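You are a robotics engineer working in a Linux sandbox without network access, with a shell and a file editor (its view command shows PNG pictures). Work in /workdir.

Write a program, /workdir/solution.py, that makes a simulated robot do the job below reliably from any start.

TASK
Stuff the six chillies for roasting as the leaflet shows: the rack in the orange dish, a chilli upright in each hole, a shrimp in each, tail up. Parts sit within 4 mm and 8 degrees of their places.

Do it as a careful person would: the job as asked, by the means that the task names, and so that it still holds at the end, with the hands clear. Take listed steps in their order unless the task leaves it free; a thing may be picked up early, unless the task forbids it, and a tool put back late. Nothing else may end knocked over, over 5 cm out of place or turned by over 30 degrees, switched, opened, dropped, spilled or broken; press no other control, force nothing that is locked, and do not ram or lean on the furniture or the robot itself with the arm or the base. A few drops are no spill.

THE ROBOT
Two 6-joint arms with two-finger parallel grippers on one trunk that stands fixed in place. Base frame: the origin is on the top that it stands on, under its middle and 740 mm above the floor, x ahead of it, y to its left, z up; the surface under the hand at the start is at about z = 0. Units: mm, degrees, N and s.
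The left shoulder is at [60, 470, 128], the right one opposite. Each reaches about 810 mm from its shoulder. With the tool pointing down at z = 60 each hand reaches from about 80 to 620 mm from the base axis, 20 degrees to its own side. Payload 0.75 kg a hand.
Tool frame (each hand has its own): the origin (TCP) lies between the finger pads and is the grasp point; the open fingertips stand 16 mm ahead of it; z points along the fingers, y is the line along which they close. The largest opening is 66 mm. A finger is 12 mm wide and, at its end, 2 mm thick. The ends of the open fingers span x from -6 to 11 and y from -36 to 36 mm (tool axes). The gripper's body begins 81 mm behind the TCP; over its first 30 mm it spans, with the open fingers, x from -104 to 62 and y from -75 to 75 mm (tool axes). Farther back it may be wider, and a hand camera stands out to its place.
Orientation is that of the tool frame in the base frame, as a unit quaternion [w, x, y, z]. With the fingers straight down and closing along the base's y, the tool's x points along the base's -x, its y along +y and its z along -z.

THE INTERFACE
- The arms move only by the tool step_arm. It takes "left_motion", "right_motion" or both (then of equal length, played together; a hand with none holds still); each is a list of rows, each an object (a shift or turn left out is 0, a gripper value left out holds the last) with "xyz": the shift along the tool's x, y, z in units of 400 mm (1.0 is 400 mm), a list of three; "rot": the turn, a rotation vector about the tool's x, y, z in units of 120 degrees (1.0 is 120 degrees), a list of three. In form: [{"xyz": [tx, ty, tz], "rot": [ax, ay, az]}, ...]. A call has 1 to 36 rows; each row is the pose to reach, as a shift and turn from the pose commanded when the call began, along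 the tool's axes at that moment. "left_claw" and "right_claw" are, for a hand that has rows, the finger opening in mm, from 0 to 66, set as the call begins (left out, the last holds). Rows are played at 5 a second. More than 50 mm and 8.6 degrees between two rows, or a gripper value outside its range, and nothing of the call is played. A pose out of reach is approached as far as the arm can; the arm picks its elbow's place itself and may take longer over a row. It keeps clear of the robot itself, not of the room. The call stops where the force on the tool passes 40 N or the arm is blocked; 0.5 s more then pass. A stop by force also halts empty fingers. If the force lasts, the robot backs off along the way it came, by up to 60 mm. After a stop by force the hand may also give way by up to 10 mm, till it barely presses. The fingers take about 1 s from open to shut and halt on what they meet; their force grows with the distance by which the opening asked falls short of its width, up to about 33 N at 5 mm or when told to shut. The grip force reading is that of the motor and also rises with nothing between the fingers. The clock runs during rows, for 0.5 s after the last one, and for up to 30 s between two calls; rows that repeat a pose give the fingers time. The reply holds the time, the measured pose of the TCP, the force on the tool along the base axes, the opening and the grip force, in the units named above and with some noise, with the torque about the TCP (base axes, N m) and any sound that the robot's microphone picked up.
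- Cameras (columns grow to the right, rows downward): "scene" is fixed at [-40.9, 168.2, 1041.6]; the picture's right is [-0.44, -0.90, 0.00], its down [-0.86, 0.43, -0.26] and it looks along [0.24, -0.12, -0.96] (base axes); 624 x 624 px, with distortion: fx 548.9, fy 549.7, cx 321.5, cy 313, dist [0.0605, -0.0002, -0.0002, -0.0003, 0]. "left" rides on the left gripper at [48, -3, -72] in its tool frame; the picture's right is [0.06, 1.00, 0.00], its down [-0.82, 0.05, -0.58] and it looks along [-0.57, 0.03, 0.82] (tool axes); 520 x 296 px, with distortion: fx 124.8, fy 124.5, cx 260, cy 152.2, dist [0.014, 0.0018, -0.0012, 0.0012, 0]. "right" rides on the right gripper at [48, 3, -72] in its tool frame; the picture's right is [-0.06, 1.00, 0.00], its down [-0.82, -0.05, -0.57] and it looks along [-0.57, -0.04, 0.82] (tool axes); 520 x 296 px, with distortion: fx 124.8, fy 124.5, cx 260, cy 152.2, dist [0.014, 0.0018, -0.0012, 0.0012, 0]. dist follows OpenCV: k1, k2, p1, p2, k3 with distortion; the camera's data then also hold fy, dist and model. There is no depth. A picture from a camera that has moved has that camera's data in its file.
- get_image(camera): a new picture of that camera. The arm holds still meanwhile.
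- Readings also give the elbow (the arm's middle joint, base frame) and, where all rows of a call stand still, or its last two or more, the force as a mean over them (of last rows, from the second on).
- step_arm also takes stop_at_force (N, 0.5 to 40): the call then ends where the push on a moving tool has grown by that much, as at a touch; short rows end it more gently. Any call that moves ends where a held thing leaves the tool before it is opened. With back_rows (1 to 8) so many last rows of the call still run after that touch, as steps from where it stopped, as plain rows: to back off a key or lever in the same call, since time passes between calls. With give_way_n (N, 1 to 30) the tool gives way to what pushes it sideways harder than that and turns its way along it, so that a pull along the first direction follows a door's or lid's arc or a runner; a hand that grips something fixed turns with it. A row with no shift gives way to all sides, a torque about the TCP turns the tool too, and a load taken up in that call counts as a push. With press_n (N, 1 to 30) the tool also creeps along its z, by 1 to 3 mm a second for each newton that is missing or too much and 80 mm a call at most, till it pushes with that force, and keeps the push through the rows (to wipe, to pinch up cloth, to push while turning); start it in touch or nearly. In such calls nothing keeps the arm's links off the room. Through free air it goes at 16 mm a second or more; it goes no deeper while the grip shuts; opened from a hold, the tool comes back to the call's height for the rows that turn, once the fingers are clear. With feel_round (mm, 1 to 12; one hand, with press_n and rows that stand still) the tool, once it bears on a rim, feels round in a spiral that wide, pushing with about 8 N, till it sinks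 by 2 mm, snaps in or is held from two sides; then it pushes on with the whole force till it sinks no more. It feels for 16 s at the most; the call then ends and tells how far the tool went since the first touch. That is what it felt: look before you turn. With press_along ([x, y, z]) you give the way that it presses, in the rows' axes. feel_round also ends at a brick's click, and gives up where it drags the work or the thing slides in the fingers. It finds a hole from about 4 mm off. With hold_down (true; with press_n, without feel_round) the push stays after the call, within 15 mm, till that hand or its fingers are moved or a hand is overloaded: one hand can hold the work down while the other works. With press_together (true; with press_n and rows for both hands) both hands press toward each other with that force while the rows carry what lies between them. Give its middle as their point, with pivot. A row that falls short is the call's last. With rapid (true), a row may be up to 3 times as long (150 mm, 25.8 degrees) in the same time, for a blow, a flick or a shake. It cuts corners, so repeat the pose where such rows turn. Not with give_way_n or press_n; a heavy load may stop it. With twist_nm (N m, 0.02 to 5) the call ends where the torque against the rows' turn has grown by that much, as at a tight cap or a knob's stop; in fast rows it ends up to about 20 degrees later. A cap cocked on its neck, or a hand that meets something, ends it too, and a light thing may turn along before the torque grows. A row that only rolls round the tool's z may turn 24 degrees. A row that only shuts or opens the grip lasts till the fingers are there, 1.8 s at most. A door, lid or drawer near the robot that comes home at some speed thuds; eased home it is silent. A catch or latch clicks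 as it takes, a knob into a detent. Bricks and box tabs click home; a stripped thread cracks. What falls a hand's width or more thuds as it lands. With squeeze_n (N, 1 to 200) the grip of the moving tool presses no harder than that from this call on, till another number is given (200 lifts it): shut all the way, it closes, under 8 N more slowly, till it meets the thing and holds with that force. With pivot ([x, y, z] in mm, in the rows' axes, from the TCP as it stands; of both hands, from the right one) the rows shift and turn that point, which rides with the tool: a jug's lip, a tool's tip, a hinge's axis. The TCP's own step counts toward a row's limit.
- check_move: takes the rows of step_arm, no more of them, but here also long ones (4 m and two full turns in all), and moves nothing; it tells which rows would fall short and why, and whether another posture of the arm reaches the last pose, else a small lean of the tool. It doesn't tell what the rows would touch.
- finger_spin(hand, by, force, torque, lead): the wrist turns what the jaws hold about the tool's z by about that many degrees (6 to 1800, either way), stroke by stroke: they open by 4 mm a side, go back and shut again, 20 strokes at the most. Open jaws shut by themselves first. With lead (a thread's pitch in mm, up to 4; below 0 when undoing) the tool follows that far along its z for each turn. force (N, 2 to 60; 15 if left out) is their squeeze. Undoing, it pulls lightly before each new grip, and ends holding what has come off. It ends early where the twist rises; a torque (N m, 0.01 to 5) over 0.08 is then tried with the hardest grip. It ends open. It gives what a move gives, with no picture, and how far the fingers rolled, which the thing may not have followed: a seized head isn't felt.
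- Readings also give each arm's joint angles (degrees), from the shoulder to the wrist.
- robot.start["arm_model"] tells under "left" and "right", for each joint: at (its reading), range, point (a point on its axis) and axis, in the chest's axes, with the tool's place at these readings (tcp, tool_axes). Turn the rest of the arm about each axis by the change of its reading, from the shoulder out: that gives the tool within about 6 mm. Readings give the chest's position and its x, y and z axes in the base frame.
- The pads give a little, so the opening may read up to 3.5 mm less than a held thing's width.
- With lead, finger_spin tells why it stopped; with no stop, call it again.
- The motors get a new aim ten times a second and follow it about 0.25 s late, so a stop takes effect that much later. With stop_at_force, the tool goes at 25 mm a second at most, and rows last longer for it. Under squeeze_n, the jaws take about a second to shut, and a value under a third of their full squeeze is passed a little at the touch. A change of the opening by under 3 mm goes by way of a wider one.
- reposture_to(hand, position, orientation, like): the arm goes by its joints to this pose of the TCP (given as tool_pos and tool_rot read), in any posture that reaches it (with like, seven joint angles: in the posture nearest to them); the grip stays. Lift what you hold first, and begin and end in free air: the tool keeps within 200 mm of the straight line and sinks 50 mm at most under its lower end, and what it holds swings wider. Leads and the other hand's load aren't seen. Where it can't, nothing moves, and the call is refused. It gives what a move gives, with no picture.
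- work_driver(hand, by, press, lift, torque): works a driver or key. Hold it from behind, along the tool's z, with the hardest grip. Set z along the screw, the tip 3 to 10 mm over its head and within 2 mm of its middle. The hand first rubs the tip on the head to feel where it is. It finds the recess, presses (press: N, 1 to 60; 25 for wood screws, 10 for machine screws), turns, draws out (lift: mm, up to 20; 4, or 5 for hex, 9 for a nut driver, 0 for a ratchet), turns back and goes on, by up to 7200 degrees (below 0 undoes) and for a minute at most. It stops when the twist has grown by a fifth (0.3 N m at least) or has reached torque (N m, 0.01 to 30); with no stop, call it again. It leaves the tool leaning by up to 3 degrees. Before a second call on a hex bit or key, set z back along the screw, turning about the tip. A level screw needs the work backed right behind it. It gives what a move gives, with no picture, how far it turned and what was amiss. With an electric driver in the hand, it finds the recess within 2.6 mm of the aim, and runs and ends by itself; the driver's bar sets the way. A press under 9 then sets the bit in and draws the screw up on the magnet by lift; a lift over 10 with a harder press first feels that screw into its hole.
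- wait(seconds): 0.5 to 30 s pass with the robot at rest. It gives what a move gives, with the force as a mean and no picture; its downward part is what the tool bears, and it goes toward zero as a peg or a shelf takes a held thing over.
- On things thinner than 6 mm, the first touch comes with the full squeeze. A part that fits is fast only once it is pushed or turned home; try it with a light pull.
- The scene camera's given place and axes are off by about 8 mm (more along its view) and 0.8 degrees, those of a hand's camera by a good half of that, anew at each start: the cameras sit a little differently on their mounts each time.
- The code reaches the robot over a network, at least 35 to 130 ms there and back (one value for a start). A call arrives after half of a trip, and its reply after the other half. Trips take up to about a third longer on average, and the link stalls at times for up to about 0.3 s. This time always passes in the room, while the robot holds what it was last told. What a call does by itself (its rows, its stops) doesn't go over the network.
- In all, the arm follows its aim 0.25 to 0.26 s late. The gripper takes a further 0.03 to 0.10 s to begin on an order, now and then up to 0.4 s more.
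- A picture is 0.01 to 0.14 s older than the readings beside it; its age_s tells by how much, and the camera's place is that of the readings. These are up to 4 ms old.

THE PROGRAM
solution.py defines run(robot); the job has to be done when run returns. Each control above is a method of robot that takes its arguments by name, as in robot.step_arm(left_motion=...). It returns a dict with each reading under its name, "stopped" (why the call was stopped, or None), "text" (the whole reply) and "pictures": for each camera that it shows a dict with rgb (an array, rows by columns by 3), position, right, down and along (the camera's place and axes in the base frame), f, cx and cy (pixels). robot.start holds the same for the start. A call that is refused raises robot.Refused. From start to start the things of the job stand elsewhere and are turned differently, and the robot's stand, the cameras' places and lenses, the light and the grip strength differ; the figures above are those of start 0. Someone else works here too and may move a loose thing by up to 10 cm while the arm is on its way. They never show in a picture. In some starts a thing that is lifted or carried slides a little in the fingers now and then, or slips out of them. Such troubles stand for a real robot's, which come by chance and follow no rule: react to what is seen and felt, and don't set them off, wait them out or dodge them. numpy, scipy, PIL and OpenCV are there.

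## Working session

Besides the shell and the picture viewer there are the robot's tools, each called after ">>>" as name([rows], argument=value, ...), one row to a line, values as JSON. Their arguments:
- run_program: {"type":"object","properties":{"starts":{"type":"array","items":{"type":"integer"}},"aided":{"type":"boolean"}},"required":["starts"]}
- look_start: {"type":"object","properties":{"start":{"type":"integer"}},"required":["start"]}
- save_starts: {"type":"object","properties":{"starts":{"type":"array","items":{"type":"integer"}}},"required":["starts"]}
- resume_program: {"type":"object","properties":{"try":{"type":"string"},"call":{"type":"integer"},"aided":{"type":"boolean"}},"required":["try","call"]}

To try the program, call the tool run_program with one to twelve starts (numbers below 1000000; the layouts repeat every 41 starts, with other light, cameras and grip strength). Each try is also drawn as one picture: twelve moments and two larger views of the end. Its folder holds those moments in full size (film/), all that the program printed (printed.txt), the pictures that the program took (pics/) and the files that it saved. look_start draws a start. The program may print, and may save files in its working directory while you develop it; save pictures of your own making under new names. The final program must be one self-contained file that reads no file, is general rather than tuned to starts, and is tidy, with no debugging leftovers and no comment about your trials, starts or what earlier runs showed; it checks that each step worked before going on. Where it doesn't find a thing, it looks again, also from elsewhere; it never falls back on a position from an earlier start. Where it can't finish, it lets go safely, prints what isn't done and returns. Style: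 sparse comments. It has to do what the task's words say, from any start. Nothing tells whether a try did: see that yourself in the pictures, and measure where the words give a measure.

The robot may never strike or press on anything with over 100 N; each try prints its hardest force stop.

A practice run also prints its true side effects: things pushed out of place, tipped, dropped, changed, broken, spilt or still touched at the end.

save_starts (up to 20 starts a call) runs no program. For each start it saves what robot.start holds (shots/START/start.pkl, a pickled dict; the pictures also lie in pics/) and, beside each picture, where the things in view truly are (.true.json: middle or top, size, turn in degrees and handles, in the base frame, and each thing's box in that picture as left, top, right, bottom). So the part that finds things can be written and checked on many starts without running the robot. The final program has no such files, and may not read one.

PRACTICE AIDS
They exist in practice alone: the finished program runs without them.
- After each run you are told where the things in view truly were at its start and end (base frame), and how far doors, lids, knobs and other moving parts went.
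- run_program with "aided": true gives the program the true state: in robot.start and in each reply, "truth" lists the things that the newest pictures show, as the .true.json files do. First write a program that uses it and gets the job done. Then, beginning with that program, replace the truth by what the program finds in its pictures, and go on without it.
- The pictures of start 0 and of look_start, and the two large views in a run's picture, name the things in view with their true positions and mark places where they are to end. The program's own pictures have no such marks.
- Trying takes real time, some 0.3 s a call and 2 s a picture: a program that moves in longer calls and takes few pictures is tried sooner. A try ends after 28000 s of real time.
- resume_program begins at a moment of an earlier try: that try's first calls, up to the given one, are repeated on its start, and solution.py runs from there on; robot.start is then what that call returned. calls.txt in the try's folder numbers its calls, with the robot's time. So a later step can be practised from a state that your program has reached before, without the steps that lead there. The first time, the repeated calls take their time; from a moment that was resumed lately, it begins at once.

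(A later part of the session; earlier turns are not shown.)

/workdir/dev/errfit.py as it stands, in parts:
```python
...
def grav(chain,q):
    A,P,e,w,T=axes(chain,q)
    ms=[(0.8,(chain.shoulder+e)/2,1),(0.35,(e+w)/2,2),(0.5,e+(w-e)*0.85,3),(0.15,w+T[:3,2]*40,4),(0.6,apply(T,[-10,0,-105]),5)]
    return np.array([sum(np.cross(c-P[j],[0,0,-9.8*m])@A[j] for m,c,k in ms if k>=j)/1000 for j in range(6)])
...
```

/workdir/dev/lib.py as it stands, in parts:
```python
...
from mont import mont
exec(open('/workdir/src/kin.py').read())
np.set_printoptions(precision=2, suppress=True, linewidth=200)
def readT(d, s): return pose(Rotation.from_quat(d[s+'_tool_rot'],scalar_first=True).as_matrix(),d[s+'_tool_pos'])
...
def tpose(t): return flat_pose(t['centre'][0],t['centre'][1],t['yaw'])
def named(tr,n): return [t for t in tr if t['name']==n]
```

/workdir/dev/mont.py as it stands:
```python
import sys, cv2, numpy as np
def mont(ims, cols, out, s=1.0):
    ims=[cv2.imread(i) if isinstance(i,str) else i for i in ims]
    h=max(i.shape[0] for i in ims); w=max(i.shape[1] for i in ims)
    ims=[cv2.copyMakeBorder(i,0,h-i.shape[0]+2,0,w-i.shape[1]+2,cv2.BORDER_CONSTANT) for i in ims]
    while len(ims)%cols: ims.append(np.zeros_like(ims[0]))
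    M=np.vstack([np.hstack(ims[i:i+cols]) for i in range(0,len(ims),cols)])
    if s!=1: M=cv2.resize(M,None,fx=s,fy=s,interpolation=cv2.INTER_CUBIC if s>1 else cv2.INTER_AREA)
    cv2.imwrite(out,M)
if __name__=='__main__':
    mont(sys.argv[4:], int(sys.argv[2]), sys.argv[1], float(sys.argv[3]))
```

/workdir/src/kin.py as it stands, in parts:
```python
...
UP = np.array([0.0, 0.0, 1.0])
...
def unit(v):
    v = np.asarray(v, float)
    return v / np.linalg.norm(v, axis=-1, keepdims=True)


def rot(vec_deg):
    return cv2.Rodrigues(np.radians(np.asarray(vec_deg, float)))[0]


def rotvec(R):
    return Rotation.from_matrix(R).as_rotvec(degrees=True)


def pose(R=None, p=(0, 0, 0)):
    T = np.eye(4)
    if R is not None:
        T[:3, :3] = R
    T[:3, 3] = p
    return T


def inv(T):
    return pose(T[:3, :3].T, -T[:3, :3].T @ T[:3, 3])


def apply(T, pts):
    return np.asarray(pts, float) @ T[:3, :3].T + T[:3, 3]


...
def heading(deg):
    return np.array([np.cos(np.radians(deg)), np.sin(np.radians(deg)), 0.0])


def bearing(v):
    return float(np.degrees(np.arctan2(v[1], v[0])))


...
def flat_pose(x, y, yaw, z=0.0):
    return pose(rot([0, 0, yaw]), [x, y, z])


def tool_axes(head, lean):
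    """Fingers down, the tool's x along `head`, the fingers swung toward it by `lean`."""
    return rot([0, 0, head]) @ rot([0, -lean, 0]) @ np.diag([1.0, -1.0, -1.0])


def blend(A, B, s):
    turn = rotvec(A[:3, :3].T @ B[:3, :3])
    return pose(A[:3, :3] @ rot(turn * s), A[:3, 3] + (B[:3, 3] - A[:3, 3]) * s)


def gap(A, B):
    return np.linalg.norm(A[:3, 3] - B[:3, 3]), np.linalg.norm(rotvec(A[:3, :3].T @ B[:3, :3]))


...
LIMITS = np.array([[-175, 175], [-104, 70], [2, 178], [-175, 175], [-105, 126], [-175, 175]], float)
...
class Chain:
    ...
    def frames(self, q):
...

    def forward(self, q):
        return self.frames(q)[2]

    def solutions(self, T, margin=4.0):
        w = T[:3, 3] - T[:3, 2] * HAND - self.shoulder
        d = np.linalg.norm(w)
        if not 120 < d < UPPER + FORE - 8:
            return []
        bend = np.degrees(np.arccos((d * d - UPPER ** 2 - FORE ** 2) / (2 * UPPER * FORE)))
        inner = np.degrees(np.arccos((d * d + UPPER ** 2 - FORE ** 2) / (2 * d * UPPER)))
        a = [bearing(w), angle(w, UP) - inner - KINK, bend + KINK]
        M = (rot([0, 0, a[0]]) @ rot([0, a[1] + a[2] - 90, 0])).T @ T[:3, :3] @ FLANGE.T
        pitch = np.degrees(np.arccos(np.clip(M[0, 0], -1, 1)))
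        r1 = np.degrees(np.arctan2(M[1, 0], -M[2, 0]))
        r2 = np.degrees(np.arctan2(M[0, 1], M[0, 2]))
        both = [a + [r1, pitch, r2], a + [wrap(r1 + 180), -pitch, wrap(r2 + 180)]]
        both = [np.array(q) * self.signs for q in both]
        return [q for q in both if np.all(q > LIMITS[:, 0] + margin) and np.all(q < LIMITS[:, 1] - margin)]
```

>>> run_program(starts=[0,3], aided=true)

```text
start 0: the program ran to its end; ended at 109 s after 102 calls; force stops 0; side effects: none; picture: runs/006_start0/film.png
truly, at the start (base frame, mm): roasting dish middle [235.0, 115.0, 13.0], turned -82.0 degrees; chilli rack middle [433.0, 66.0, 35.0], turned -85.0 degrees; hollow chilli middle [201.0, 463.0, 21.0], turned -141.0 degrees; whole shrimp middle [200.0, -135.0, 16.0], turned 175.0 degrees; hollow chilli middle [213.0, 348.0, 21.0], turned -155.0 degrees; whole shrimp middle [174.0, -248.0, 16.0], turned 161.0 degrees; hollow chilli middle [275.0, 471.0, 21.0], turned -158.0 degrees; whole shrimp middle [272.0, -152.0, 16.0], turned 158.0 degrees; hollow chilli middle [287.0, 356.0, 21.0], turned -144.0 degrees; whole shrimp middle [246.0, -265.0, 16.0], turned 172.0 degrees; hollow chilli middle [348.0, 479.0, 21.0], turned -142.0 degrees; whole shrimp middle [344.0, -169.0, 16.0], turned 174.0 degrees; hollow chilli middle [361.0, 364.0, 21.0], turned -153.0 degrees; whole shrimp middle [318.0, -282.0, 16.0], turned 163.0 degrees; shrimp board middle [259.0, -208.0, 4.0], turned -103.0 degrees; chilli board middle [281.0, 414.0, 4.0], turned -84.0 degrees
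truly, at the end (base frame, mm): roasting dish middle [235.0, 115.0, 13.0], turned -82.0 degrees; chilli rack middle [407.0, 133.0, 35.0], turned -80.0 degrees; hollow chilli middle [201.0, 463.0, 21.0], turned -141.0 degrees; whole shrimp middle [200.0, -135.0, 16.0], turned 175.0 degrees; hollow chilli middle [213.0, 348.0, 21.0], turned -155.0 degrees; whole shrimp middle [174.0, -248.0, 16.0], turned 161.0 degrees; hollow chilli middle [275.0, 471.0, 21.0], turned -158.0 degrees; whole shrimp middle [272.0, -152.0, 16.0], turned 158.0 degrees; hollow chilli middle [287.0, 356.0, 21.0], turned -144.0 degrees; whole shrimp middle [246.0, -265.0, 16.0], turned 172.0 degrees; hollow chilli middle [348.0, 479.0, 21.0], turned -142.0 degrees; whole shrimp middle [344.0, -169.0, 16.0], turned 174.0 degrees; hollow chilli middle [361.0, 364.0, 21.0], turned -153.0 degrees; whole shrimp middle [318.0, -282.0, 16.0], turned 163.0 degrees; chilli board middle [281.0, 414.0, 4.0], turned -84.0 degrees; shrimp board middle [259.0, -208.0, 4.0], turned -103.0 degrees
0.7570562362670898 t: 0.8
left_tool_pos: [310.2, 328.9, 280.5]
left_tool_rot: [-0.006, 0.001, 1.0, 0.003]
left_force: [1.1, -0.5, 1.1]
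left_moment: [0.02, 0.04, 0.03]
left_opening: 66.1
left_finger_force: 0.0
left_joint angles: [29.4, -12.4, 0.0, 93.5, 0.0, 99.7, 29.3]
left_elbow: [60.6, 475.5, 435.5]
right_tool_pos: [287.7, -18.6, 212.7]
right_tool_rot: [-0.005, -0.001, 1.0, -0.008]
right_force: [-3.1, -4.6, -2.0]
right_moment: [0.08, -0.03, -0.01]
right_opening: 66.1
right_finger_force: 0.0
right_joint angles: [63.2, 34.0, 0.0, 42.8, 0.1, 104.3, 63.1]
right_elbow: [156.4, -274.3, 343.6]
chest position: [0.2, 0.1, 127.8]
chest axes: [[1.0, 0.0, 0.0], [0.0, 1.0, 0.0], [0.0, 0.0, 1.0]]
1.4950854778289795 t: 53.9
left_tool_pos: [309.1, 329.3, 285.1]
left_tool_rot: [-0.005, 0.001, 1.0, 0.003]
left_force: [-1.5, 0.5, -2.3]
left_moment: [-0.04, -0.08, -0.02]
left_opening: 66.1
left_finger_force: 0.1
left_joint angles: [29.5, -12.6, 0.0, 92.8, 0.0, 100.5, 29.3]
left_elbow: [53.2, 473.8, 434.1]
right_tool_pos: [296.1, -469.5, 211.4]
right_tool_rot: [-0.019, 0.001, 1.0, 0.003]
right_force: [0.7, 1.3, -1.7]
right_moment: [-0.01, 0.11, 0.0]
right_opening: 66.1
right_finger_force: 0.0
right_joint angles: [-0.2, -21.6, 0.0, 115.1, 0.4, 88.9, -0.1]
right_elbow: [6.4, -470.2, 428.7]
chest position: [0.2, 0.1, 127.8]
chest axes: [[1.0, 0.0, 0.0], [0.0, 1.0, 0.0], [0.0, 0.0, 1.0]]

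start 3: the program ran to its end; ended at 28 s after 14 calls; force stops 0; side effects: none; picture: runs/006_start3/film.png
truly, at the start (base frame, mm): roasting dish middle [273.0, 72.0, 13.0], turned -105.0 degrees; chilli rack middle [442.0, 82.0, 35.0], turned -89.0 degrees; hollow chilli middle [184.0, 462.0, 21.0], turned -152.0 degrees; whole shrimp middle [268.0, -183.0, 16.0], turned -170.0 degrees; hollow chilli middle [174.0, 347.0, 21.0], turned -166.0 degrees; whole shrimp middle [271.0, -298.0, 16.0], turned 176.0 degrees; hollow chilli middle [258.0, 455.0, 21.0], turned -169.0 degrees; whole shrimp middle [342.0, -181.0, 16.0], turned 173.0 degrees; hollow chilli middle [247.0, 340.0, 21.0], turned -155.0 degrees; whole shrimp middle [345.0, -297.0, 16.0], turned -173.0 degrees; hollow chilli middle [332.0, 449.0, 21.0], turned -153.0 degrees; whole shrimp middle [416.0, -179.0, 16.0], turned -171.0 degrees; hollow chilli middle [321.0, 333.0, 21.0], turned -164.0 degrees; whole shrimp middle [419.0, -295.0, 16.0], turned 178.0 degrees; chilli board middle [253.0, 398.0, 4.0], turned -95.0 degrees; shrimp board middle [343.0, -239.0, 4.0], turned -88.0 degrees
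truly, at the end (base frame, mm): roasting dish middle [273.0, 72.0, 13.0], turned -105.0 degrees; chilli rack middle [442.0, 82.0, 35.0], turned -89.0 degrees; hollow chilli middle [184.0, 462.0, 21.0], turned -152.0 degrees; whole shrimp middle [268.0, -183.0, 16.0], turned -170.0 degrees; hollow chilli middle [174.0, 347.0, 21.0], turned -166.0 degrees; whole shrimp middle [271.0, -298.0, 16.0], turned 176.0 degrees; hollow chilli middle [258.0, 455.0, 21.0], turned -169.0 degrees; whole shrimp middle [342.0, -181.0, 16.0], turned 173.0 degrees; hollow chilli middle [247.0, 340.0, 21.0], turned -155.0 degrees; whole shrimp middle [345.0, -297.0, 16.0], turned -173.0 degrees; hollow chilli middle [332.0, 449.0, 21.0], turned -153.0 degrees; whole shrimp middle [416.0, -179.0, 16.0], turned -171.0 degrees; hollow chilli middle [321.0, 333.0, 21.0], turned -164.0 degrees; whole shrimp middle [419.0, -295.0, 16.0], turned 178.0 degrees; chilli board middle [253.0, 398.0, 4.0], turned -95.0 degrees; shrimp board middle [343.0, -239.0, 4.0], turned -88.0 degrees
0.7236840724945068 t: 0.8
left_tool_pos: [289.3, 203.8, 300.4]
left_tool_rot: [-0.004, 0.001, 1.0, 0.006]
left_force: [0.1, -1.4, 0.1]
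left_moment: [0.0, 0.04, -0.02]
left_opening: 66.0
left_finger_force: 0.0
left_joint angles: [49.3, 0.7, 0.0, 75.2, 0.0, 105.0, 49.1]
left_elbow: [103.9, 421.4, 425.6]
right_tool_pos: [396.5, -469.5, 300.5]
right_tool_rot: [-0.007, 0.001, 1.0, -0.001]
right_force: [-2.8, 0.2, -1.5]
right_moment: [-0.04, -0.09, 0.0]
right_opening: 65.9
right_finger_force: 0.0
right_joint angles: [0.1, -2.2, 0.0, 78.7, -0.1, 104.4, 0.2]
right_elbow: [108.3, -468.5, 432.6]
chest position: [0.1, -0.1, 128.1]
chest axes: [[1.0, 0.0, 0.0], [0.0, 1.0, 0.0], [0.0, 0.0, 1.0]]
0.6062343120574951 t: 8.9
left_tool_pos: [288.6, 204.5, 304.3]
left_tool_rot: [-0.004, 0.001, 1.0, 0.006]
left_force: [-1.7, 1.0, -2.5]
left_moment: [-0.07, -0.01, -0.02]
left_opening: 66.0
left_finger_force: 0.2
left_joint angles: [49.3, 0.7, 0.0, 74.4, 0.0, 105.7, 49.1]
left_elbow: [103.9, 421.4, 425.6]
right_tool_pos: [300.4, -470.9, 216.5]
right_tool_rot: [-0.01, 0.001, 1.0, -0.001]
right_force: [2.6, 1.5, 1.4]
right_moment: [-0.01, 0.05, 0.02]
right_opening: 65.9
right_finger_force: 0.1
right_joint angles: [-0.1, -21.6, 0.0, 114.0, -0.1, 88.8, 0.0]
right_elbow: [6.1, -468.6, 427.6]
chest position: [0.1, -0.1, 128.1]
chest axes: [[1.0, 0.0, 0.0], [0.0, 1.0, 0.0], [0.0, 0.0, 1.0]]
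```

```bash
cd /workdir && cat > dev/fric.py <<'EOF'
exec(open('/workdir/dev/errfit.py').read().split("if __name__=='__main__':\n  for")[0])
for run in sys.argv[1:]:
    LOG=pickle.load(open(f'runs/{run}/log.pkl','rb'))
    for side in('left','right'):
        ch=Chain(side); qs=[]; cm=[]; F=[]
        def ik(T,q): return min(ch.solutions(T,-5),key=lambda s:abs(s-q).sum())
        for e in LOG:
            if e[0]=='step' and e[1]==side:
                q=np.delete(e[3][side+'_joint angles'],2); q2=ik(readT(e[3],side),q); qs.append(q2); cm.append(ik(e[2],q)); F.append(e[3][side+'_force'])
        qs=np.array(qs); cm=np.array(cm); G=np.array([grav(ch,q) for q in qs])*ch.signs
        for i in range(1,len(qs)): print('dc',np.clip(cm[i]-cm[i-1],-9,9),'lag',cm[i]-qs[i],'G',G[i,1:5])
EOF
python3 dev/fric.py 006_start0 | head -52
```

```text
dc [-4.01  7.42  9.    9.   -8.16  9.  ] lag [-0.05  0.12 -0.07  0.46  0.06  0.01] G [ 3.67  3.05 -0.31 -0.33]
dc [0. 0. 0. 0. 0. 0.] lag [ 0.    0.07 -0.16  0.29  0.12  0.04] G [ 3.67  3.05 -0.31 -0.33]
dc [-1.43 -1.26  1.19 -1.17  1.11 -1.5 ] lag [-0.02 -0.95 -0.08  0.05  0.22 -0.04] G [ 3.59  3.   -0.3  -0.35]
dc [ 0.98  1.59  1.49 -1.2  -1.23  1.46] lag [ 0.45  0.08 -0.02  0.16  0.    0.21] G [ 3.56  2.91 -0.29 -0.36]
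dc [-0.48  0.26  0.41 -0.26 -0.39  0.39] lag [ 0.   -0.08  0.08  0.15 -0.15  0.22] G [ 3.57  2.87 -0.28 -0.36]
dc [-0.46 -0.44  0.35  0.39  0.48 -0.41] lag [-0.25 -0.55  0.13  0.45  0.23 -0.29] G [ 3.55  2.85 -0.28 -0.36]
dc [ 2.36 -2.65  3.29  3.    2.27 -2.34] lag [ 0.42 -0.9   0.06  0.43  0.28 -0.01] G [ 3.26  2.8  -0.3  -0.39]
dc [ 0.21  0.19 -0.23  0.22 -0.17 -0.22] lag [ 0.11 -0.51 -0.33  0.35  0.17 -0.1 ] G [ 3.24  2.8  -0.3  -0.39]
dc [-9.   -9.   -7.05 -9.   -7.69  9.  ] lag [ 0.05 -0.74 -0.94 -0.03  0.09  0.47] G [ 2.9   3.55 -0.27 -0.18]
dc [0. 0. 0. 0. 0. 0.] lag [ 0.07 -0.81 -0.75  0.04  0.1   0.34] G [ 2.91  3.55 -0.26 -0.18]
dc [0.99 1.43 1.01 1.52 1.15 0.97] lag [0.24 0.02 0.02 0.36 0.34 0.18] G [ 2.94  3.51 -0.27 -0.19]
dc [-1.3  -0.98  1.79 -1.68 -1.38  0.92] lag [-0.02 -0.98  0.11 -0.2  -0.3   0.26] G [ 2.88  3.45 -0.26 -0.2 ]
dc [-0.46  0.26 -0.47 -0.39 -0.29  0.47] lag [-0.25 -0.54 -0.41  0.06 -0.27  0.14] G [ 2.87  3.46 -0.25 -0.2 ]
dc [-0.42  0.43 -0.38  0.45  0.26 -0.25] lag [-0.01 -0.03 -0.67  0.41 -0.04  0.14] G [ 2.87  3.47 -0.26 -0.2 ]
dc [-3.55  3.29  2.77 -2.06  3.13 -2.93] lag [ 0.02 -0.24  0.05 -0.04  0.6   0.  ] G [ 2.99  3.22 -0.23 -0.27]
dc [ 0.15 -0.22 -0.18  0.22 -0.2   0.19] lag [ 0.31 -0.52 -0.23  0.2   0.22  0.28] G [ 2.98  3.21 -0.23 -0.28]
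dc [ 9.    9.   -9.   -9.   -4.41 -9.  ] lag [ 0.05 -0.07 -0.86 -0.11 -0.22 -0.25] G [ 4.5   3.8  -0.01 -0.05]
dc [0. 0. 0. 0. 0. 0.] lag [ 0.04 -0.15 -0.79 -0.04 -0.13 -0.13] G [ 4.51  3.8  -0.   -0.04]
dc [ 1.7   1.39 -1.55  1.06  1.22  1.23] lag [ 0.03 -0.23 -0.6   0.31 -0.08  0.16] G [ 4.66  3.8  -0.01 -0.05]
dc [-1.34 -1.4  -1.47 -1.07  0.94  1.65] lag [-0.3  -1.07 -1.07 -0.09  0.22 -0.14] G [ 4.64  3.83 -0.   -0.05]
dc [-0.47  0.39 -0.3   0.33 -0.36 -0.42] lag [ 0.05 -0.59 -1.1  -0.08 -0.12 -0.1 ] G [ 4.64  3.84 -0.01 -0.04]
dc [ 0.44 -0.38 -0.43  0.29  0.41 -0.45] lag [ 0.37 -1.06 -0.92 -0.07  0.1   0.12] G [ 4.66  3.85 -0.01 -0.04]
dc [-2.83 -2.72 -2.32 -2.95 -3.49 -2.67] lag [-0.09 -1.19 -1.03  0.1   0.02  0.04] G [4.53 3.99 0.02 0.05]
dc [ 0.22  0.16  0.18  0.13 -0.19 -0.16] lag [ 0.19 -1.05 -0.7   0.15  0.03  0.2 ] G [4.53 4.   0.02 0.06]
dc [-9. -9.  9. -9. -9.  9.] lag [-0.05 -0.61 -0.19 -0.52  0.15  0.43] G [ 2.96  3.8   0.33 -0.04]
dc [0. 0. 0. 0. 0. 0.] lag [-0.01 -0.6  -0.25 -0.51  0.2   0.44] G [ 2.96  3.79  0.33 -0.04]
dc [ 1.44 -1.76 -1.45  1.41  1.24 -0.98] lag [ 0.39 -0.81 -0.92  0.03  0.3   0.01] G [ 2.86  3.85  0.32 -0.02]
dc [ 1.77 -1.12  1.22 -1.74 -1.72  1.11] lag [ 0.26 -0.77 -0.03 -0.48 -0.09  0.13] G [ 2.77  3.89  0.33 -0.  ]
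dc [-0.48  0.41  0.38 -0.46  0.35  0.25] lag [ 0.03 -0.43 -0.16 -0.4   0.27  0.17] G [ 2.77  3.87  0.34 -0.01]
dc [-0.28 -0.25 -0.47  0.29  0.31 -0.41] lag [-0.09 -0.64 -0.62 -0.16  0.04  0.09] G [ 2.76  3.87  0.34 -0.01]
dc [ 3.38 -1.98 -2.43 -2.8  -3.15 -2.68] lag [ 0.15 -0.49 -1.23 -0.41  0.01 -0.3 ] G [2.68 4.   0.36 0.06]
dc [-0.21 -0.15 -0.18  0.22 -0.17  0.14] lag [-0.23 -0.73 -1.1  -0.09 -0.03 -0.23] G [2.69 4.01 0.36 0.06]
dc [ 9.  9. -9.  9.  9.  9.] lag [-0.05  0.06 -1.69 -0.28  0.67 -0.02] G [ 8.08  3.71  0.24 -0.24]
dc [0. 0. 0. 0. 0. 0.] lag [-0.05  0.03 -1.65 -0.28  0.65 -0.02] G [ 8.08  3.71  0.24 -0.24]
dc [-1.27 -0.98  1.57 -1.57 -1.09  1.02] lag [ 0.04 -0.92 -0.47 -0.41  0.11  0.31] G [ 8.08  3.71  0.25 -0.24]
dc [ 1.43 -1.05 -1.1  -1.37  1.14 -1.52] lag [ 0.14 -1.56 -1.51 -0.39  0.52 -0.32] G [ 8.05  3.71  0.26 -0.24]
dc [ 0.45  0.28  0.28 -0.36 -0.33  0.36] lag [ 0.19 -1.22 -0.94 -0.38  0.1  -0.1 ] G [ 8.05  3.71  0.27 -0.23]
dc [ 0.26  0.31  0.26  0.27 -0.26  0.41] lag [ 0.08 -0.78 -0.75 -0.03 -0.01  0.11] G [ 8.04  3.71  0.27 -0.23]
dc [-2.66 -3.    2.05 -2.75 -2.66 -2.37] lag [ 0.04 -1.37 -0.97 -0.54  0.13 -0.3 ] G [ 7.89  3.74  0.29 -0.2 ]
dc [ 0.19 -0.21 -0.23  0.14  0.17 -0.16] lag [ 0.16 -1.44 -1.25 -0.37  0.34 -0.34] G [ 7.88  3.74  0.29 -0.2 ]
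dc [-9. -9.  9.  9. -9. -9.] lag [-0.2  -1.34  0.05  0.61 -0.16 -0.47] G [ 5.49  3.65 -0.31 -0.04]
dc [0. 0. 0. 0. 0. 0.] lag [-0.15 -1.29 -0.06  0.43 -0.07 -0.32] G [ 5.49  3.64 -0.31 -0.04]
dc [ 1.15  1.07  1.51 -0.93 -0.93 -1.09] lag [ 0.2  -0.17 -0.13 -0.24 -0.08  0.14] G [ 5.42  3.59 -0.3  -0.04]
dc [-1.75 -1.44  0.92  0.98 -1.06 -1.4 ] lag [-0.13 -1.34 -0.34  0.06  0.13  0.17] G [ 5.37  3.56 -0.29 -0.04]
dc [-0.32 -0.29  0.29  0.48 -0.38 -0.47] lag [-0.12 -1.38 -0.09  0.41 -0.15  0.01] G [ 5.36  3.57 -0.29 -0.04]
dc [-0.27 -0.39  0.38  0.25 -0.45 -0.34] lag [-0.24 -1.49 -0.01  0.36  0.07 -0.21] G [ 5.34  3.58 -0.29 -0.04]
dc [-3.35 -3.41  3.39 -2.39 -2.85  1.94] lag [-0.13 -1.45  0.01  0.03 -0.32  0.05] G [ 5.01  3.6  -0.27 -0.01]
dc [-0.16 -0.19 -0.21  0.19 -0.14 -0.19] lag [-0.31 -1.5  -0.28  0.49 -0.14 -0.33] G [ 4.99  3.6  -0.27 -0.01]
dc [ 0.   -2.67 -3.2  -4.68  3.5   6.65] lag [-0.08 -1.67 -0.5   0.24 -0.11  0.07] G [ 4.92  3.78 -0.28  0.03]
dc [-9.   -9.   -2.05 -9.    9.   -9.  ] lag [-0.21 -0.9  -0.68 -0.46  0.32 -0.08] G [ 2.93  4.01 -0.    0.05]
dc [ 1.11 -9.    9.   -9.   -7.74  9.  ] lag [ 0.22 -1.74 -0.19 -0.35 -0.07  0.35] G [ 7.43  3.83  0.37 -0.12]
dc [0. 0. 0. 0. 0. 0.] lag [ 0.17 -1.78 -0.17 -0.21 -0.2   0.29] G [ 7.43  3.83  0.37 -0.12]Exception ignored on flushing sys.stdout:
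BrokenPipeError: [Errno 32] Broken pipe
```

```bash
cd /workdir && cat > dev/t.py <<'EOF'
exec(open('/workdir/dev/lib.py').read())
def truth(i):
    out={}
    for f in glob.glob(f'shots/{i}/pics/*.true.json'):
        for t in json.load(open(f))['things']: out[(t['name'],tuple(t['centre']))]=t
    return list(out.values())
for i in range(40):
    tr=truth(i); L=named(tr,'chilli leaflet')
    if not L: print(i,'no leaflet'); continue
    L=L[0]; T=tpose(L); Ti=inv(T); s=''
    for n in('chilli rack','chilli board','shrimp board','roasting dish'):
        t=named(tr,n)
        if not t: continue
        t=t[0]; c=np.array([[a*t['size'][0]/2,b*t['size'][1]/2,0] for a in(-1,1) for b in(-1,1)]); P=apply(Ti@tpose(t),c)
        s+=f" {n[:8]} gap {-P[:,1].max()-L['size'][1]/2:5.0f} lat {max(P[:,0].min(),-P[:,0].max())-210:5.0f}"
    print(i,L['centre'][:2],L['yaw'],s)
EOF
python3 dev/t.py
```

```text
0 no leaflet
1 [575.0, 70.0] -90.0  chilli r gap    24 lat  -300 chilli b gap    17 lat   -51 roasting gap   160 lat  -339
2 no leaflet
3 no leaflet
4 no leaflet
5 no leaflet
6 no leaflet
7 no leaflet
8 no leaflet
9 no leaflet
10 no leaflet
11 no leaflet
12 no leaflet
13 [613.0, 128.0] -89.0  chilli r gap    90 lat  -163 chilli b gap    45 lat  -151 roasting gap   245 lat  -234
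14 no leaflet
15 no leaflet
16 no leaflet
17 [572.0, 67.0] -91.0  chilli r gap    26 lat  -281 shrimp b gap   150 lat   -46 roasting gap   183 lat  -327
18 no leaflet
19 no leaflet
20 no leaflet
21 no leaflet
22 no leaflet
23 no leaflet
24 [577.0, 73.0] -92.0  chilli r gap    31 lat  -276 shrimp b gap    55 lat   -52 roasting gap   196 lat  -311
25 no leaflet
26 no leaflet
27 [596.0, -7.0] -97.0  chilli r gap    87 lat  -265 chilli b gap   125 lat   -53 roasting gap   233 lat  -320
28 no leaflet
29 no leaflet
30 [620.0, -77.0] -89.0  chilli r gap    33 lat  -218 shrimp b gap    57 lat  -167 roasting gap   180 lat  -224
31 [558.0, -38.0] -89.0  chilli r gap    19 lat  -303 shrimp b gap    46 lat   -74 roasting gap   156 lat  -282
32 no leaflet
33 no leaflet
34 no leaflet
35 no leaflet
36 no leaflet
37 no leaflet
38 no leaflet
39 no leaflet
```

```bash
cd /workdir && python3 - <<'EOF'
import re
s=open('src/kin.py').read()
s=s.replace('''    def forward(self, q):
        return self.frames(q)[2]
''','''    def forward(self, q):
        return self.frames(q)[2]

    def axes(self, q):
        """Each joint's axis and a point on it."""
        a = np.asarray(q, float) * self.signs
        elbow, wrist, T = self.frames(q)
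        R1 = rot([0, 0, a[0]])
        R4 = R1 @ rot([0, a[1] + a[2] - 90, 0]) @ rot([a[3], 0, 0])
        ways = np.array([UP, R1[:, 1], R1[:, 1], R4[:, 0], R4[:, 1], T[:3, 2]]) * self.signs[:, None]
        return ways, np.array([self.shoulder, self.shoulder, elbow, wrist, wrist, wrist])

    def weight(self, q):
        """The torque of the arm's own weight on each joint, in N m."""
        ways, points = self.axes(q)
        elbow, wrist, T = self.frames(q)
        places = np.array([(self.shoulder + elbow) / 2, (elbow + wrist) / 2, wrist, apply(T, [-10, 0, -115])])
        carried = np.array([0.8, 0.35, 0.45, 0.75]) * (np.arange(6)[:, None] <= [1, 2, 2, 5])
        lever = np.einsum("jm,jmk->jk", carried, places[None] - points[:, None])
        return (lever[:, 0] * ways[:, 1] - lever[:, 1] * ways[:, 0]) * 0.0098
''')
open('src/kin.py','w').write(s)
EOF
cat > src/arm.py <<'EOF'


# -------------------------------------------------------------------- arms

ROW_MM, ROW_DEG = 42.0, 7.5


class Lag:
    """How far each joint rests from its command: sag and friction, learnt on the way."""

    def __init__(self):
        self.gain = np.array([[0, 0, 0.15, 0], [0, -0.12, 0.2, 0.06], [0, -0.13, 0.2, 0.06],
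                              [0, -0.7, 0.15, 0], [0, -0.5, 0.18, 0], [0, 0, 0.22, 0]], float)
        spread = np.array([[0.2, 0, 0.08, 0], [0.3, 0.05, 0.15, 0.03], [0.3, 0.05, 0.15, 0.03],
                           [0.3, 0.4, 0.08, 0], [0.3, 0.4, 0.08, 0], [0.3, 0, 0.1, 0]])
        self.cov = np.array([np.diag(s ** 2) for s in spread])

    @staticmethod
    def terms(load, way):
        return np.stack([np.ones(6), load, way, way * np.abs(load)], 1)

    def predict(self, load, way):
        return (self.terms(load, way) * self.gain).sum(1)

    def learn(self, load, way, seen, moved):
        f = self.terms(load, way)
        self.cov[:, 0, 0] += 0.04 ** 2
        for j in np.flatnonzero(moved):
            k = self.cov[j] @ f[j] / (f[j] @ self.cov[j] @ f[j] + 0.15 ** 2)
            self.gain[j] += k * np.clip(seen[j] - f[j] @ self.gain[j], -0.8, 0.8)
            self.cov[j] -= np.outer(k, f[j] @ self.cov[j])


class Arm:
    """Poses and joint angles here are the true ones; the readings differ from them by `offset`."""

    def __init__(self, robot, side):
        self.robot, self.side, self.chain = robot, side, Chain(side)
        self.offset = np.zeros(6)
        self.lag = Lag()
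        self.way = np.zeros(6)
        self.take(robot.start)
        self.command = self.chain.forward(self.reading + self.lag.predict(self.chain.weight(self.reading), self.way))
        self.claw = self.opening

    def take(self, reply):
        side = self.side
        self.reply = reply
        read = pose(Rotation.from_quat(np.roll(reply[side + "_tool_rot"], -1)).as_matrix(), reply[side + "_tool_pos"])
        self.reading = self.chain.nearest(read, np.delete(reply[side + "_joint angles"], 2))
        self.opening = reply[side + "_opening"]

    @property
    def q(self):
        return self.reading + self.offset

    @property
    def T(self):
        return self.chain.forward(self.q)

    def solve(self, T, margin=6.0):
        """Joint angles for a pose, with the wrist bent the usual way; None if there are none."""
        for q in self.chain.solutions(T, -10.0):
            read = q - self.offset
            if read[4] > 10 and np.all(read > LIMITS[:, 0] + margin) and np.all(read < LIMITS[:, 1] - margin):
                return q
        return None

    def play(self, poses, **options):
        rows = []
        for P in poses:
            D = inv(self.command) @ P
            rows.append({"xyz": (D[:3, 3] / 400).tolist(), "rot": (rotvec(D[:3, :3]) / 120).tolist()})
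        self.take(self.robot.step_arm(**{self.side + "_motion": rows}, **options))
        self.command = poses[-1]
        if self.reply["stopped"]:
            self.way = np.zeros(6)
            self.command = self.chain.forward(self.reading + self.lag.predict(self.chain.weight(self.reading), self.way))
        return not self.reply["stopped"]

    def follow(self, path, free=True, rest=1, **options):
        """Go through these joint angles, leading each joint by its lag. False if the arm was stopped."""
        begin, last, way = self.reading, self.reading, self.way
        before, poses = self.chain.nearest(self.command, self.reading), []
        for q in path:
            aim = q - self.offset
            going = np.abs(aim - last) > 0.06
            way, last = np.where(going, np.sign(aim - last), way), np.where(going, aim, last)
            aim = aim + self.lag.predict(self.chain.weight(aim), way)
            if len(path) == 1:
                aim = np.where(going, aim, before)
            poses += self.rows_between(before, aim, poses[-1] if poses else self.command)
            before = aim
        poses += poses[-1:] * rest
        for i in range(0, len(poses), 36):
            if not self.play(poses[i:i + 36], **options):
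                return False
        self.way = way
        if free:
            moved = (self.reading - begin) * way > 0.1
            self.lag.learn(self.chain.weight(self.reading), way, before - self.reading, moved)
        return True

    def rows_between(self, a, b, start):
        n = max(1, int(np.ceil(np.abs(b - a).max() / 9)))
        while True:
            poses = [self.chain.forward(a + (b - a) * (i + 1) / n) for i in range(n)]
            worst = np.max([np.divide(gap(A, B), (ROW_MM, ROW_DEG)) for A, B in zip([start] + poses, poses)])
            if worst <= 1:
                return poses
            n = max(n + 1, int(n * worst))

    def line(self, T, step=15.0, start=None):
        """Joint angles along a straight line to T; None if a part of it is out of reach."""
        start = self.T if start is None else start
        mm, deg = gap(start, T)
        n = int(max(1, np.ceil(mm / step), np.ceil(deg / 6)))
        path = [self.solve(blend(start, T, (i + 1) / n), 1.0) for i in range(n)]
        return None if any(q is None for q in path) else path

    def settle(self, T, within=1.0, tries=4):
        goal = self.solve(T, 1.0)
        for _ in range(tries):
            mm, deg = gap(self.T, T)
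            if goal is None or (mm < within and deg < within) or not self.follow([goal]):
                break
        return gap(self.T, T)[0]

    def grip(self, opening, squeeze=None, rows=4):
        self.claw = opening
        options = {} if squeeze is None else {"squeeze_n": squeeze}
        self.play([self.command] * rows, **{self.side + "_claw": opening}, **options)
        return self.opening
EOF
python3 - <<'EOF'
s=open('/workdir/src/kin.py').read()
s+='''
    def nearest(self, T, q):
        """The joint angles near q that give this pose."""
        q = np.array(q, float)
        for _ in range(3):
            ways, points = self.axes(q)
            now = self.forward(q)
            J = np.vstack([np.radians(np.cross(ways, now[:3, 3] - points)).T, 3 * ways.T])
            miss = np.r_[T[:3, 3] - now[:3, 3], 3 * rotvec(T[:3, :3] @ now[:3, :3].T)]
            q += np.linalg.solve(J.T @ J + 0.01 * np.eye(6), J.T @ miss)
        return q
'''
open('/workdir/src/kin.py','w').write(s)
EOF
cat > src/room.py <<'EOF'


# --------------------------------------------------------------- clearance

def finger_points(opening):
    back = np.array([0, 6, 12, 19, 26, 34, 42, 52, 62, 74, 86, 97.0])
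    lo, hi = -0.7 - 0.37 * back, 9.5 + 0.2 * back
    inner, outer = 0.1 * back, 1.5 + 0.41 * back
    ring = [np.c_[lo + (hi - lo) * u, opening / 2 + y, 16 - back] for u in (0, 0.5, 1) for y in (inner, outer)]
    one = np.vstack(ring)
    return np.vstack([one, one * [1, -1, 1]])


HAND_BALLS = np.array(
    [[x, y, -97, 17] for x in (-20, 12) for y in (-50, -25, 0, 25, 50)]
    + [[x, y, z, 15] for x, z in ((-92, -108), (-72, -100), (-80, -122), (-48, -112)) for y in (-10, 10)]
    + [[48, 0, -72, 17], [40, 0, -92, 15], [0, 0, -130, 38], [0, 0, -165, 35], [0, 0, -200, 42]], float)


def hand_balls(opening):
    fingers = finger_points(opening)
    return np.vstack([np.c_[fingers, np.zeros(len(fingers))], HAND_BALLS])


def arm_balls(chain, q, balls):
    elbow, wrist, T = chain.frames(q)
    fore = wrist + (elbow - wrist) * np.linspace(0.15, 1, 6)[:, None]
    return np.vstack([np.c_[apply(T, balls[:, :3]), balls[:, 3]], np.c_[fore, np.full(6, 42.0)]])


class Room:
    """Boxes and round-ended rods to keep away from."""

    def __init__(self):
        self.boxes, self.rods = [], []

    def box(self, T, low, high):
        low, high = np.asarray(low, float), np.asarray(high, float)
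        self.boxes.append((inv(T), (low + high) / 2, (high - low) / 2))

    def rod(self, a, b, radius_a, radius_b=None):
        self.rods.append((np.asarray(a, float), np.asarray(b, float), radius_a, radius_b or radius_a))

    def distance(self, pts):
        d = pts[:, 2].copy()
        for Ti, middle, half in self.boxes:
            e = np.abs(apply(Ti, pts) - middle) - half
            d = np.minimum(d, np.linalg.norm(np.maximum(e, 0), axis=1) + np.minimum(e.max(axis=1), 0))
        for a, b, ra, rb in self.rods:
            u = np.clip((pts - a) @ (b - a) / ((b - a) @ (b - a)), 0, 1)
            d = np.minimum(d, np.linalg.norm(pts - a - u[:, None] * (b - a), axis=1) - ra - (rb - ra) * u)
        return d

    def clearance(self, balls):
        return float((self.distance(balls[:, :3]) - balls[:, 3]).min())
EOF
cat > dev/aid.py <<'EOF'

import pickle
np.set_printoptions(precision=1, suppress=True, linewidth=200)
def tpose(t): return flat_pose(t['centre'][0],t['centre'][1],t['yaw'])
def named(tr,n): return [t for t in tr if t['name']==n]
LOG=[]
class Rec:
    def __init__(s,r): s.r=r; s.start=r.start; LOG.append(('start',None,r.start))
    def __getattr__(s,n):
        def f(**k):
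            d=getattr(s.r,n)(**k); LOG.append((n,k,d))
            if d.get('stopped'): print('STOPPED',len(LOG)-1,d['stopped'])
            return d
        return f
def dump(): pickle.dump(LOG,open('log.pkl','wb'))
def chilli_pose(t):
    a=heading(t['yaw']+66)*np.cos(np.radians(9))+UP*np.sin(np.radians(9)); y=unit(np.cross(UP,a))
    return pose(np.c_[np.cross(y,a),y,a],np.array(t['centre'])-36*a)
def shrimp_pose(t):
    x,z=heading(t['yaw']),heading(t['yaw']+90)
    return pose(np.c_[x,np.cross(z,x),z],np.array(t['centre'])-18*x-32*z)
def calib(arms,start):
    state,_=pickle.load(open('/workdir/dev/ba2_state.pkl','rb'))
    for a in arms: a.offset=state[f'005_start{start}',a.side][:6]*a.chain.signs
def look(robot,arm,names=()):
    d=robot.get_image(camera=arm.side)
    print('  pic',len(LOG)-1,[(t['name'][-6:],t['centre'],t['yaw'],t['tilt']) for t in d['truth'] if t['name'] in names])
    return d['truth']
def go(arm,T,step=15,settle=1.0,**k):
    p=arm.line(T,step)
    if p is None: print('no line',T[:3,3]); raise RuntimeError
    arm.follow(p,**k); e0=gap(arm.T,T)[0]; n=len(LOG)
    e=arm.settle(T,settle) if settle else e0
    print(f'  go {len(LOG)-1} err {e0:.1f} -> {e:.1f} in {len(LOG)-n}', 'F',arm.reply[arm.side+'_force'],'open',arm.opening)
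def jump(arm,T):
    q=arm.solve(T)
    if q is None: print('no ik',T[:3,3]); raise RuntimeError
    arm.follow([q]); print('  jump',len(LOG)-1,q,f'err {gap(arm.T,T)[0]:.1f}')
EOF
python3 - <<'EOF'
import pickle
s,v=pickle.load(open('/workdir/dev/ba2.pkl','rb')); pickle.dump((s,None),open('/workdir/dev/ba2_state.pkl','wb'))
for k in s:
    if k!='g' and k[1] in('left','right'): print(k,s[k].round(1))
EOF
cat > dev/e4.py <<'EOF'
def run(robot):
    robot=Rec(robot); L,R=Arm(robot,'left'),Arm(robot,'right'); calib((L,R),0)
    try:
        tr=robot.start['truth']; dish=tpose(named(tr,'roasting dish')[0]); rack=tpose(named(tr,'chilli rack')[0])
        jump(R,pose(tool_axes(180,0),[300,-470,220]))
        def over(T,z,lean=0):
            h=bearing(T[:3,0])+180
            A=tool_axes(h,lean); return pose(A,T[:3,3]+[0,0,z]-A@[4.4,0,0])
        jump(L,over(rack,150,-10)); L.grip(48)
        for z in(150,100):
            rack=tpose(named(look(robot,L,['chilli rack']),'chilli rack')[0]); go(L,over(rack,z,-10))
        rack=tpose(named(look(robot,L,['chilli rack']),'chilli rack')[0])
        go(L,over(rack,66,-10)); look(robot,L)
        go(L,over(rack,47,-10),8); look(robot,L)
        print('grip',L.grip(0,rows=7),L.reply['left_finger_force']); look(robot,L,['chilli rack'])
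        go(L,over(rack,60,-10),8,0); look(robot,L,['chilli rack'])
        go(L,over(rack,100,-10)); look(robot,L,['chilli rack'])
        go(L,over(dish,100,-10),30); look(robot,L,['chilli rack','roasting dish'])
        go(L,over(dish,80,-10)); look(robot,L,['chilli rack','roasting dish'])
        go(L,over(dish,55,-10),6); look(robot,L,['chilli rack','roasting dish'])
        go(L,over(dish,47,-10),4,0,free=False); look(robot,L,['chilli rack','roasting dish'])
        L.grip(42); go(L,over(dish,130,-10),15,0); look(robot,L,['chilli rack','roasting dish'])
        robot.get_image(camera='scene')
    finally:
        dump()
EOF
cat src/kin.py src/arm.py src/room.py dev/aid.py dev/e4.py > solution.py; python3 - <<'EOF'
exec(open('/workdir/solution.py').read())
ch=Chain('left')
for p in([433,66,150],[407,133,47],[235,115,47]):
    print(ch.solutions(pose(tool_axes(95,-10),p)))
q=ch.solutions(pose(tool_axes(95,-10),p))[0]; print(ch.weight(q), ch.nearest(ch.forward(q),q+1)-q)
EOF
```

```text
('005_start0', 'left') [-2.2 -0.3  0.6  3.9 -1.6 -4.1 -0.  -0.1  0.6 -1.3  1.9 -1.1]
('005_start0', 'right') [-0.6  0.4 -0.5  0.6  1.9 -1.3 -0.1  0.   0.3  2.6  2.4  6.8]
('005_start3', 'left') [-0.4 -0.6  0.6  0.1 -0.8  2.3 -0.1  0.1 -0.3 -5.  -0.1  5.1]
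('005_start3', 'right') [ 1.1 -0.9  1.1 -1.7 -1.3  3.9 -0.2  0.2  0.1 -0.9  4.2 -1. ]
('005_start9', 'left') [  1.   -0.7   1.1  -2.3  -0.6   0.3   0.1  -0.4   0.1  -0.2  -2.2 -10.3]
('005_start9', 'right') [ 1.7  0.6 -0.7 -4.6  0.4 -5.4 -0.1  0.1 -0.4 -0.   4.6 -1.2]
('005_start38', 'left') [ -0.3  -0.6   1.4   0.3  -1.5  -0.7   0.   -0.3  -0.3   3.3   1.  -10.8]
('005_start38', 'right') [-2.3 -2.2  2.2  7.  -1.3  0.  -0.5 -0.  -0.5 -1.3  2.4 -9.3]
[array([ 45. ,  35.5,  52.7,   6.4,  84.1, -40.3])]
[array([ 41.3,  26.2,  88.8,   8.1,  57.9, -47.6])]
[array([ 61.8,  10.8, 113.2,   5.4,  46.9, -26.6])]
[-0.   5.7  3.5 -0.1  0.2 -0. ] [ 0. -0. -0. -0. -0.  0.]
```

>>> run_program(starts=[0], aided=true)

```text
start 0: the program ran to its end; ended at 45 s after 46 calls; force stops 0; side effects: none; picture: runs/007_start0/film.png
truly, at the start (base frame, mm): roasting dish middle [235.0, 115.0, 13.0], turned -82.0 degrees; chilli rack middle [433.0, 66.0, 35.0], turned -85.0 degrees; hollow chilli middle [201.0, 463.0, 21.0], turned -141.0 degrees; whole shrimp middle [200.0, -135.0, 16.0], turned 175.0 degrees; hollow chilli middle [213.0, 348.0, 21.0], turned -155.0 degrees; whole shrimp middle [174.0, -248.0, 16.0], turned 161.0 degrees; hollow chilli middle [275.0, 471.0, 21.0], turned -158.0 degrees; whole shrimp middle [272.0, -152.0, 16.0], turned 158.0 degrees; hollow chilli middle [287.0, 356.0, 21.0], turned -144.0 degrees; whole shrimp middle [246.0, -265.0, 16.0], turned 172.0 degrees; hollow chilli middle [348.0, 479.0, 21.0], turned -142.0 degrees; whole shrimp middle [344.0, -169.0, 16.0], turned 174.0 degrees; hollow chilli middle [361.0, 364.0, 21.0], turned -153.0 degrees; whole shrimp middle [318.0, -282.0, 16.0], turned 163.0 degrees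; shrimp board middle [259.0, -208.0, 4.0], turned -103.0 degrees; chilli board middle [281.0, 414.0, 4.0], turned -84.0 degrees
truly, at the end (base frame, mm): roasting dish middle [235.0, 115.0, 13.0], turned -82.0 degrees; chilli rack middle [239.0, 106.0, 50.0], turned -82.0 degrees; whole shrimp middle [200.0, -135.0, 16.0], turned 175.0 degrees; hollow chilli middle [213.0, 348.0, 21.0], turned -155.0 degrees; whole shrimp middle [174.0, -248.0, 16.0], turned 161.0 degrees; hollow chilli middle [275.0, 471.0, 21.0], turned -158.0 degrees; whole shrimp middle [272.0, -152.0, 16.0], turned 158.0 degrees; whole shrimp middle [246.0, -265.0, 16.0], turned 172.0 degrees; hollow chilli middle [348.0, 479.0, 21.0], turned -142.0 degrees; whole shrimp middle [344.0, -169.0, 16.0], turned 174.0 degrees; hollow chilli middle [361.0, 364.0, 21.0], turned -153.0 degrees; whole shrimp middle [318.0, -282.0, 16.0], turned 163.0 degrees; chilli board middle [281.0, 414.0, 4.0], turned -84.0 degrees; shrimp board middle [259.0, -208.0, 4.0], turned -103.0 degrees; chilli leaflet middle [614.0, 107.0, 133.0], turned -90.0 degrees
  jump 1 [  0.  -22.6 114.2   0.   88.4   0. ] err 3.1
  jump 2 [ 45.3  36.5  50.9   6.4  85.  -39.9] err 5.7
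  pic 4 [('i rack', [433.0, 66.0, 35.0], -85.0, 0)]
  go 6 err 5.0 -> 0.7 in 1 F [2.9, -1.9, 0.1] open 47.9
  pic 7 [('i rack', [433.0, 66.0, 35.0], -85.0, 0)]
  go 12 err 4.0 -> 1.3 in 4 F [-2.5, 1.9, -1.1] open 47.9
  pic 13 [('i rack', [433.0, 66.0, 35.0], -85.0, 0)]
  go 14 err 0.9 -> 0.9 in 0 F [1.4, -0.7, 1.1] open 47.9
  pic 15 []
  go 17 err 1.4 -> 0.7 in 1 F [1.0, -0.7, 1.2] open 47.9
  pic 18 []
grip 28.4 33.1
  pic 20 [('i rack', [436.0, 64.0, 35.0], -85.0, 0)]
  go 21 err 11.3 -> 11.3 in 0 F [0.9, -0.3, -5.7] open 28.3
  pic 22 [('i rack', [433.0, 68.0, 39.0], -85.0, 1)]
  go 27 err 6.2 -> 1.0 in 4 F [3.8, -2.6, -2.3] open 28.3
  pic 28 [('i rack', [436.0, 65.0, 89.0], -85.0, 0)]
  go 30 err 1.1 -> 0.9 in 1 F [1.9, -3.1, -3.0] open 28.3
  pic 31 [('g dish', [235.0, 115.0, 13.0], -82.0, 0), ('i rack', [237.0, 108.0, 89.0], -82.0, 1)]
  go 33 err 1.3 -> 0.8 in 1 F [0.3, 1.9, -2.7] open 28.3
  pic 34 [('g dish', [235.0, 115.0, 13.0], -82.0, 0), ('i rack', [238.0, 109.0, 69.0], -82.0, 1)]
  go 39 err 5.1 -> 5.1 in 4 F [-1.2, 2.0, 10.8] open 27.8
  pic 40 [('g dish', [235.0, 115.0, 13.0], -82.0, 0), ('i rack', [238.0, 106.0, 50.0], -82.0, 7)]
  go 41 err 12.9 -> 12.9 in 0 F [-3.1, 5.5, 21.3] open 27.8
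  pic 42 [('g dish', [235.0, 115.0, 13.0], -82.0, 0), ('i rack', [240.0, 104.0, 50.0], -82.0, 7)]
  go 44 err 2.5 -> 2.5 in 0 F [-0.5, -0.7, -1.2] open 42.2
  pic 45 [('g dish', [235.0, 115.0, 13.0], -82.0, 0), ('i rack', [239.0, 106.0, 50.0], -82.0, 7)]
```

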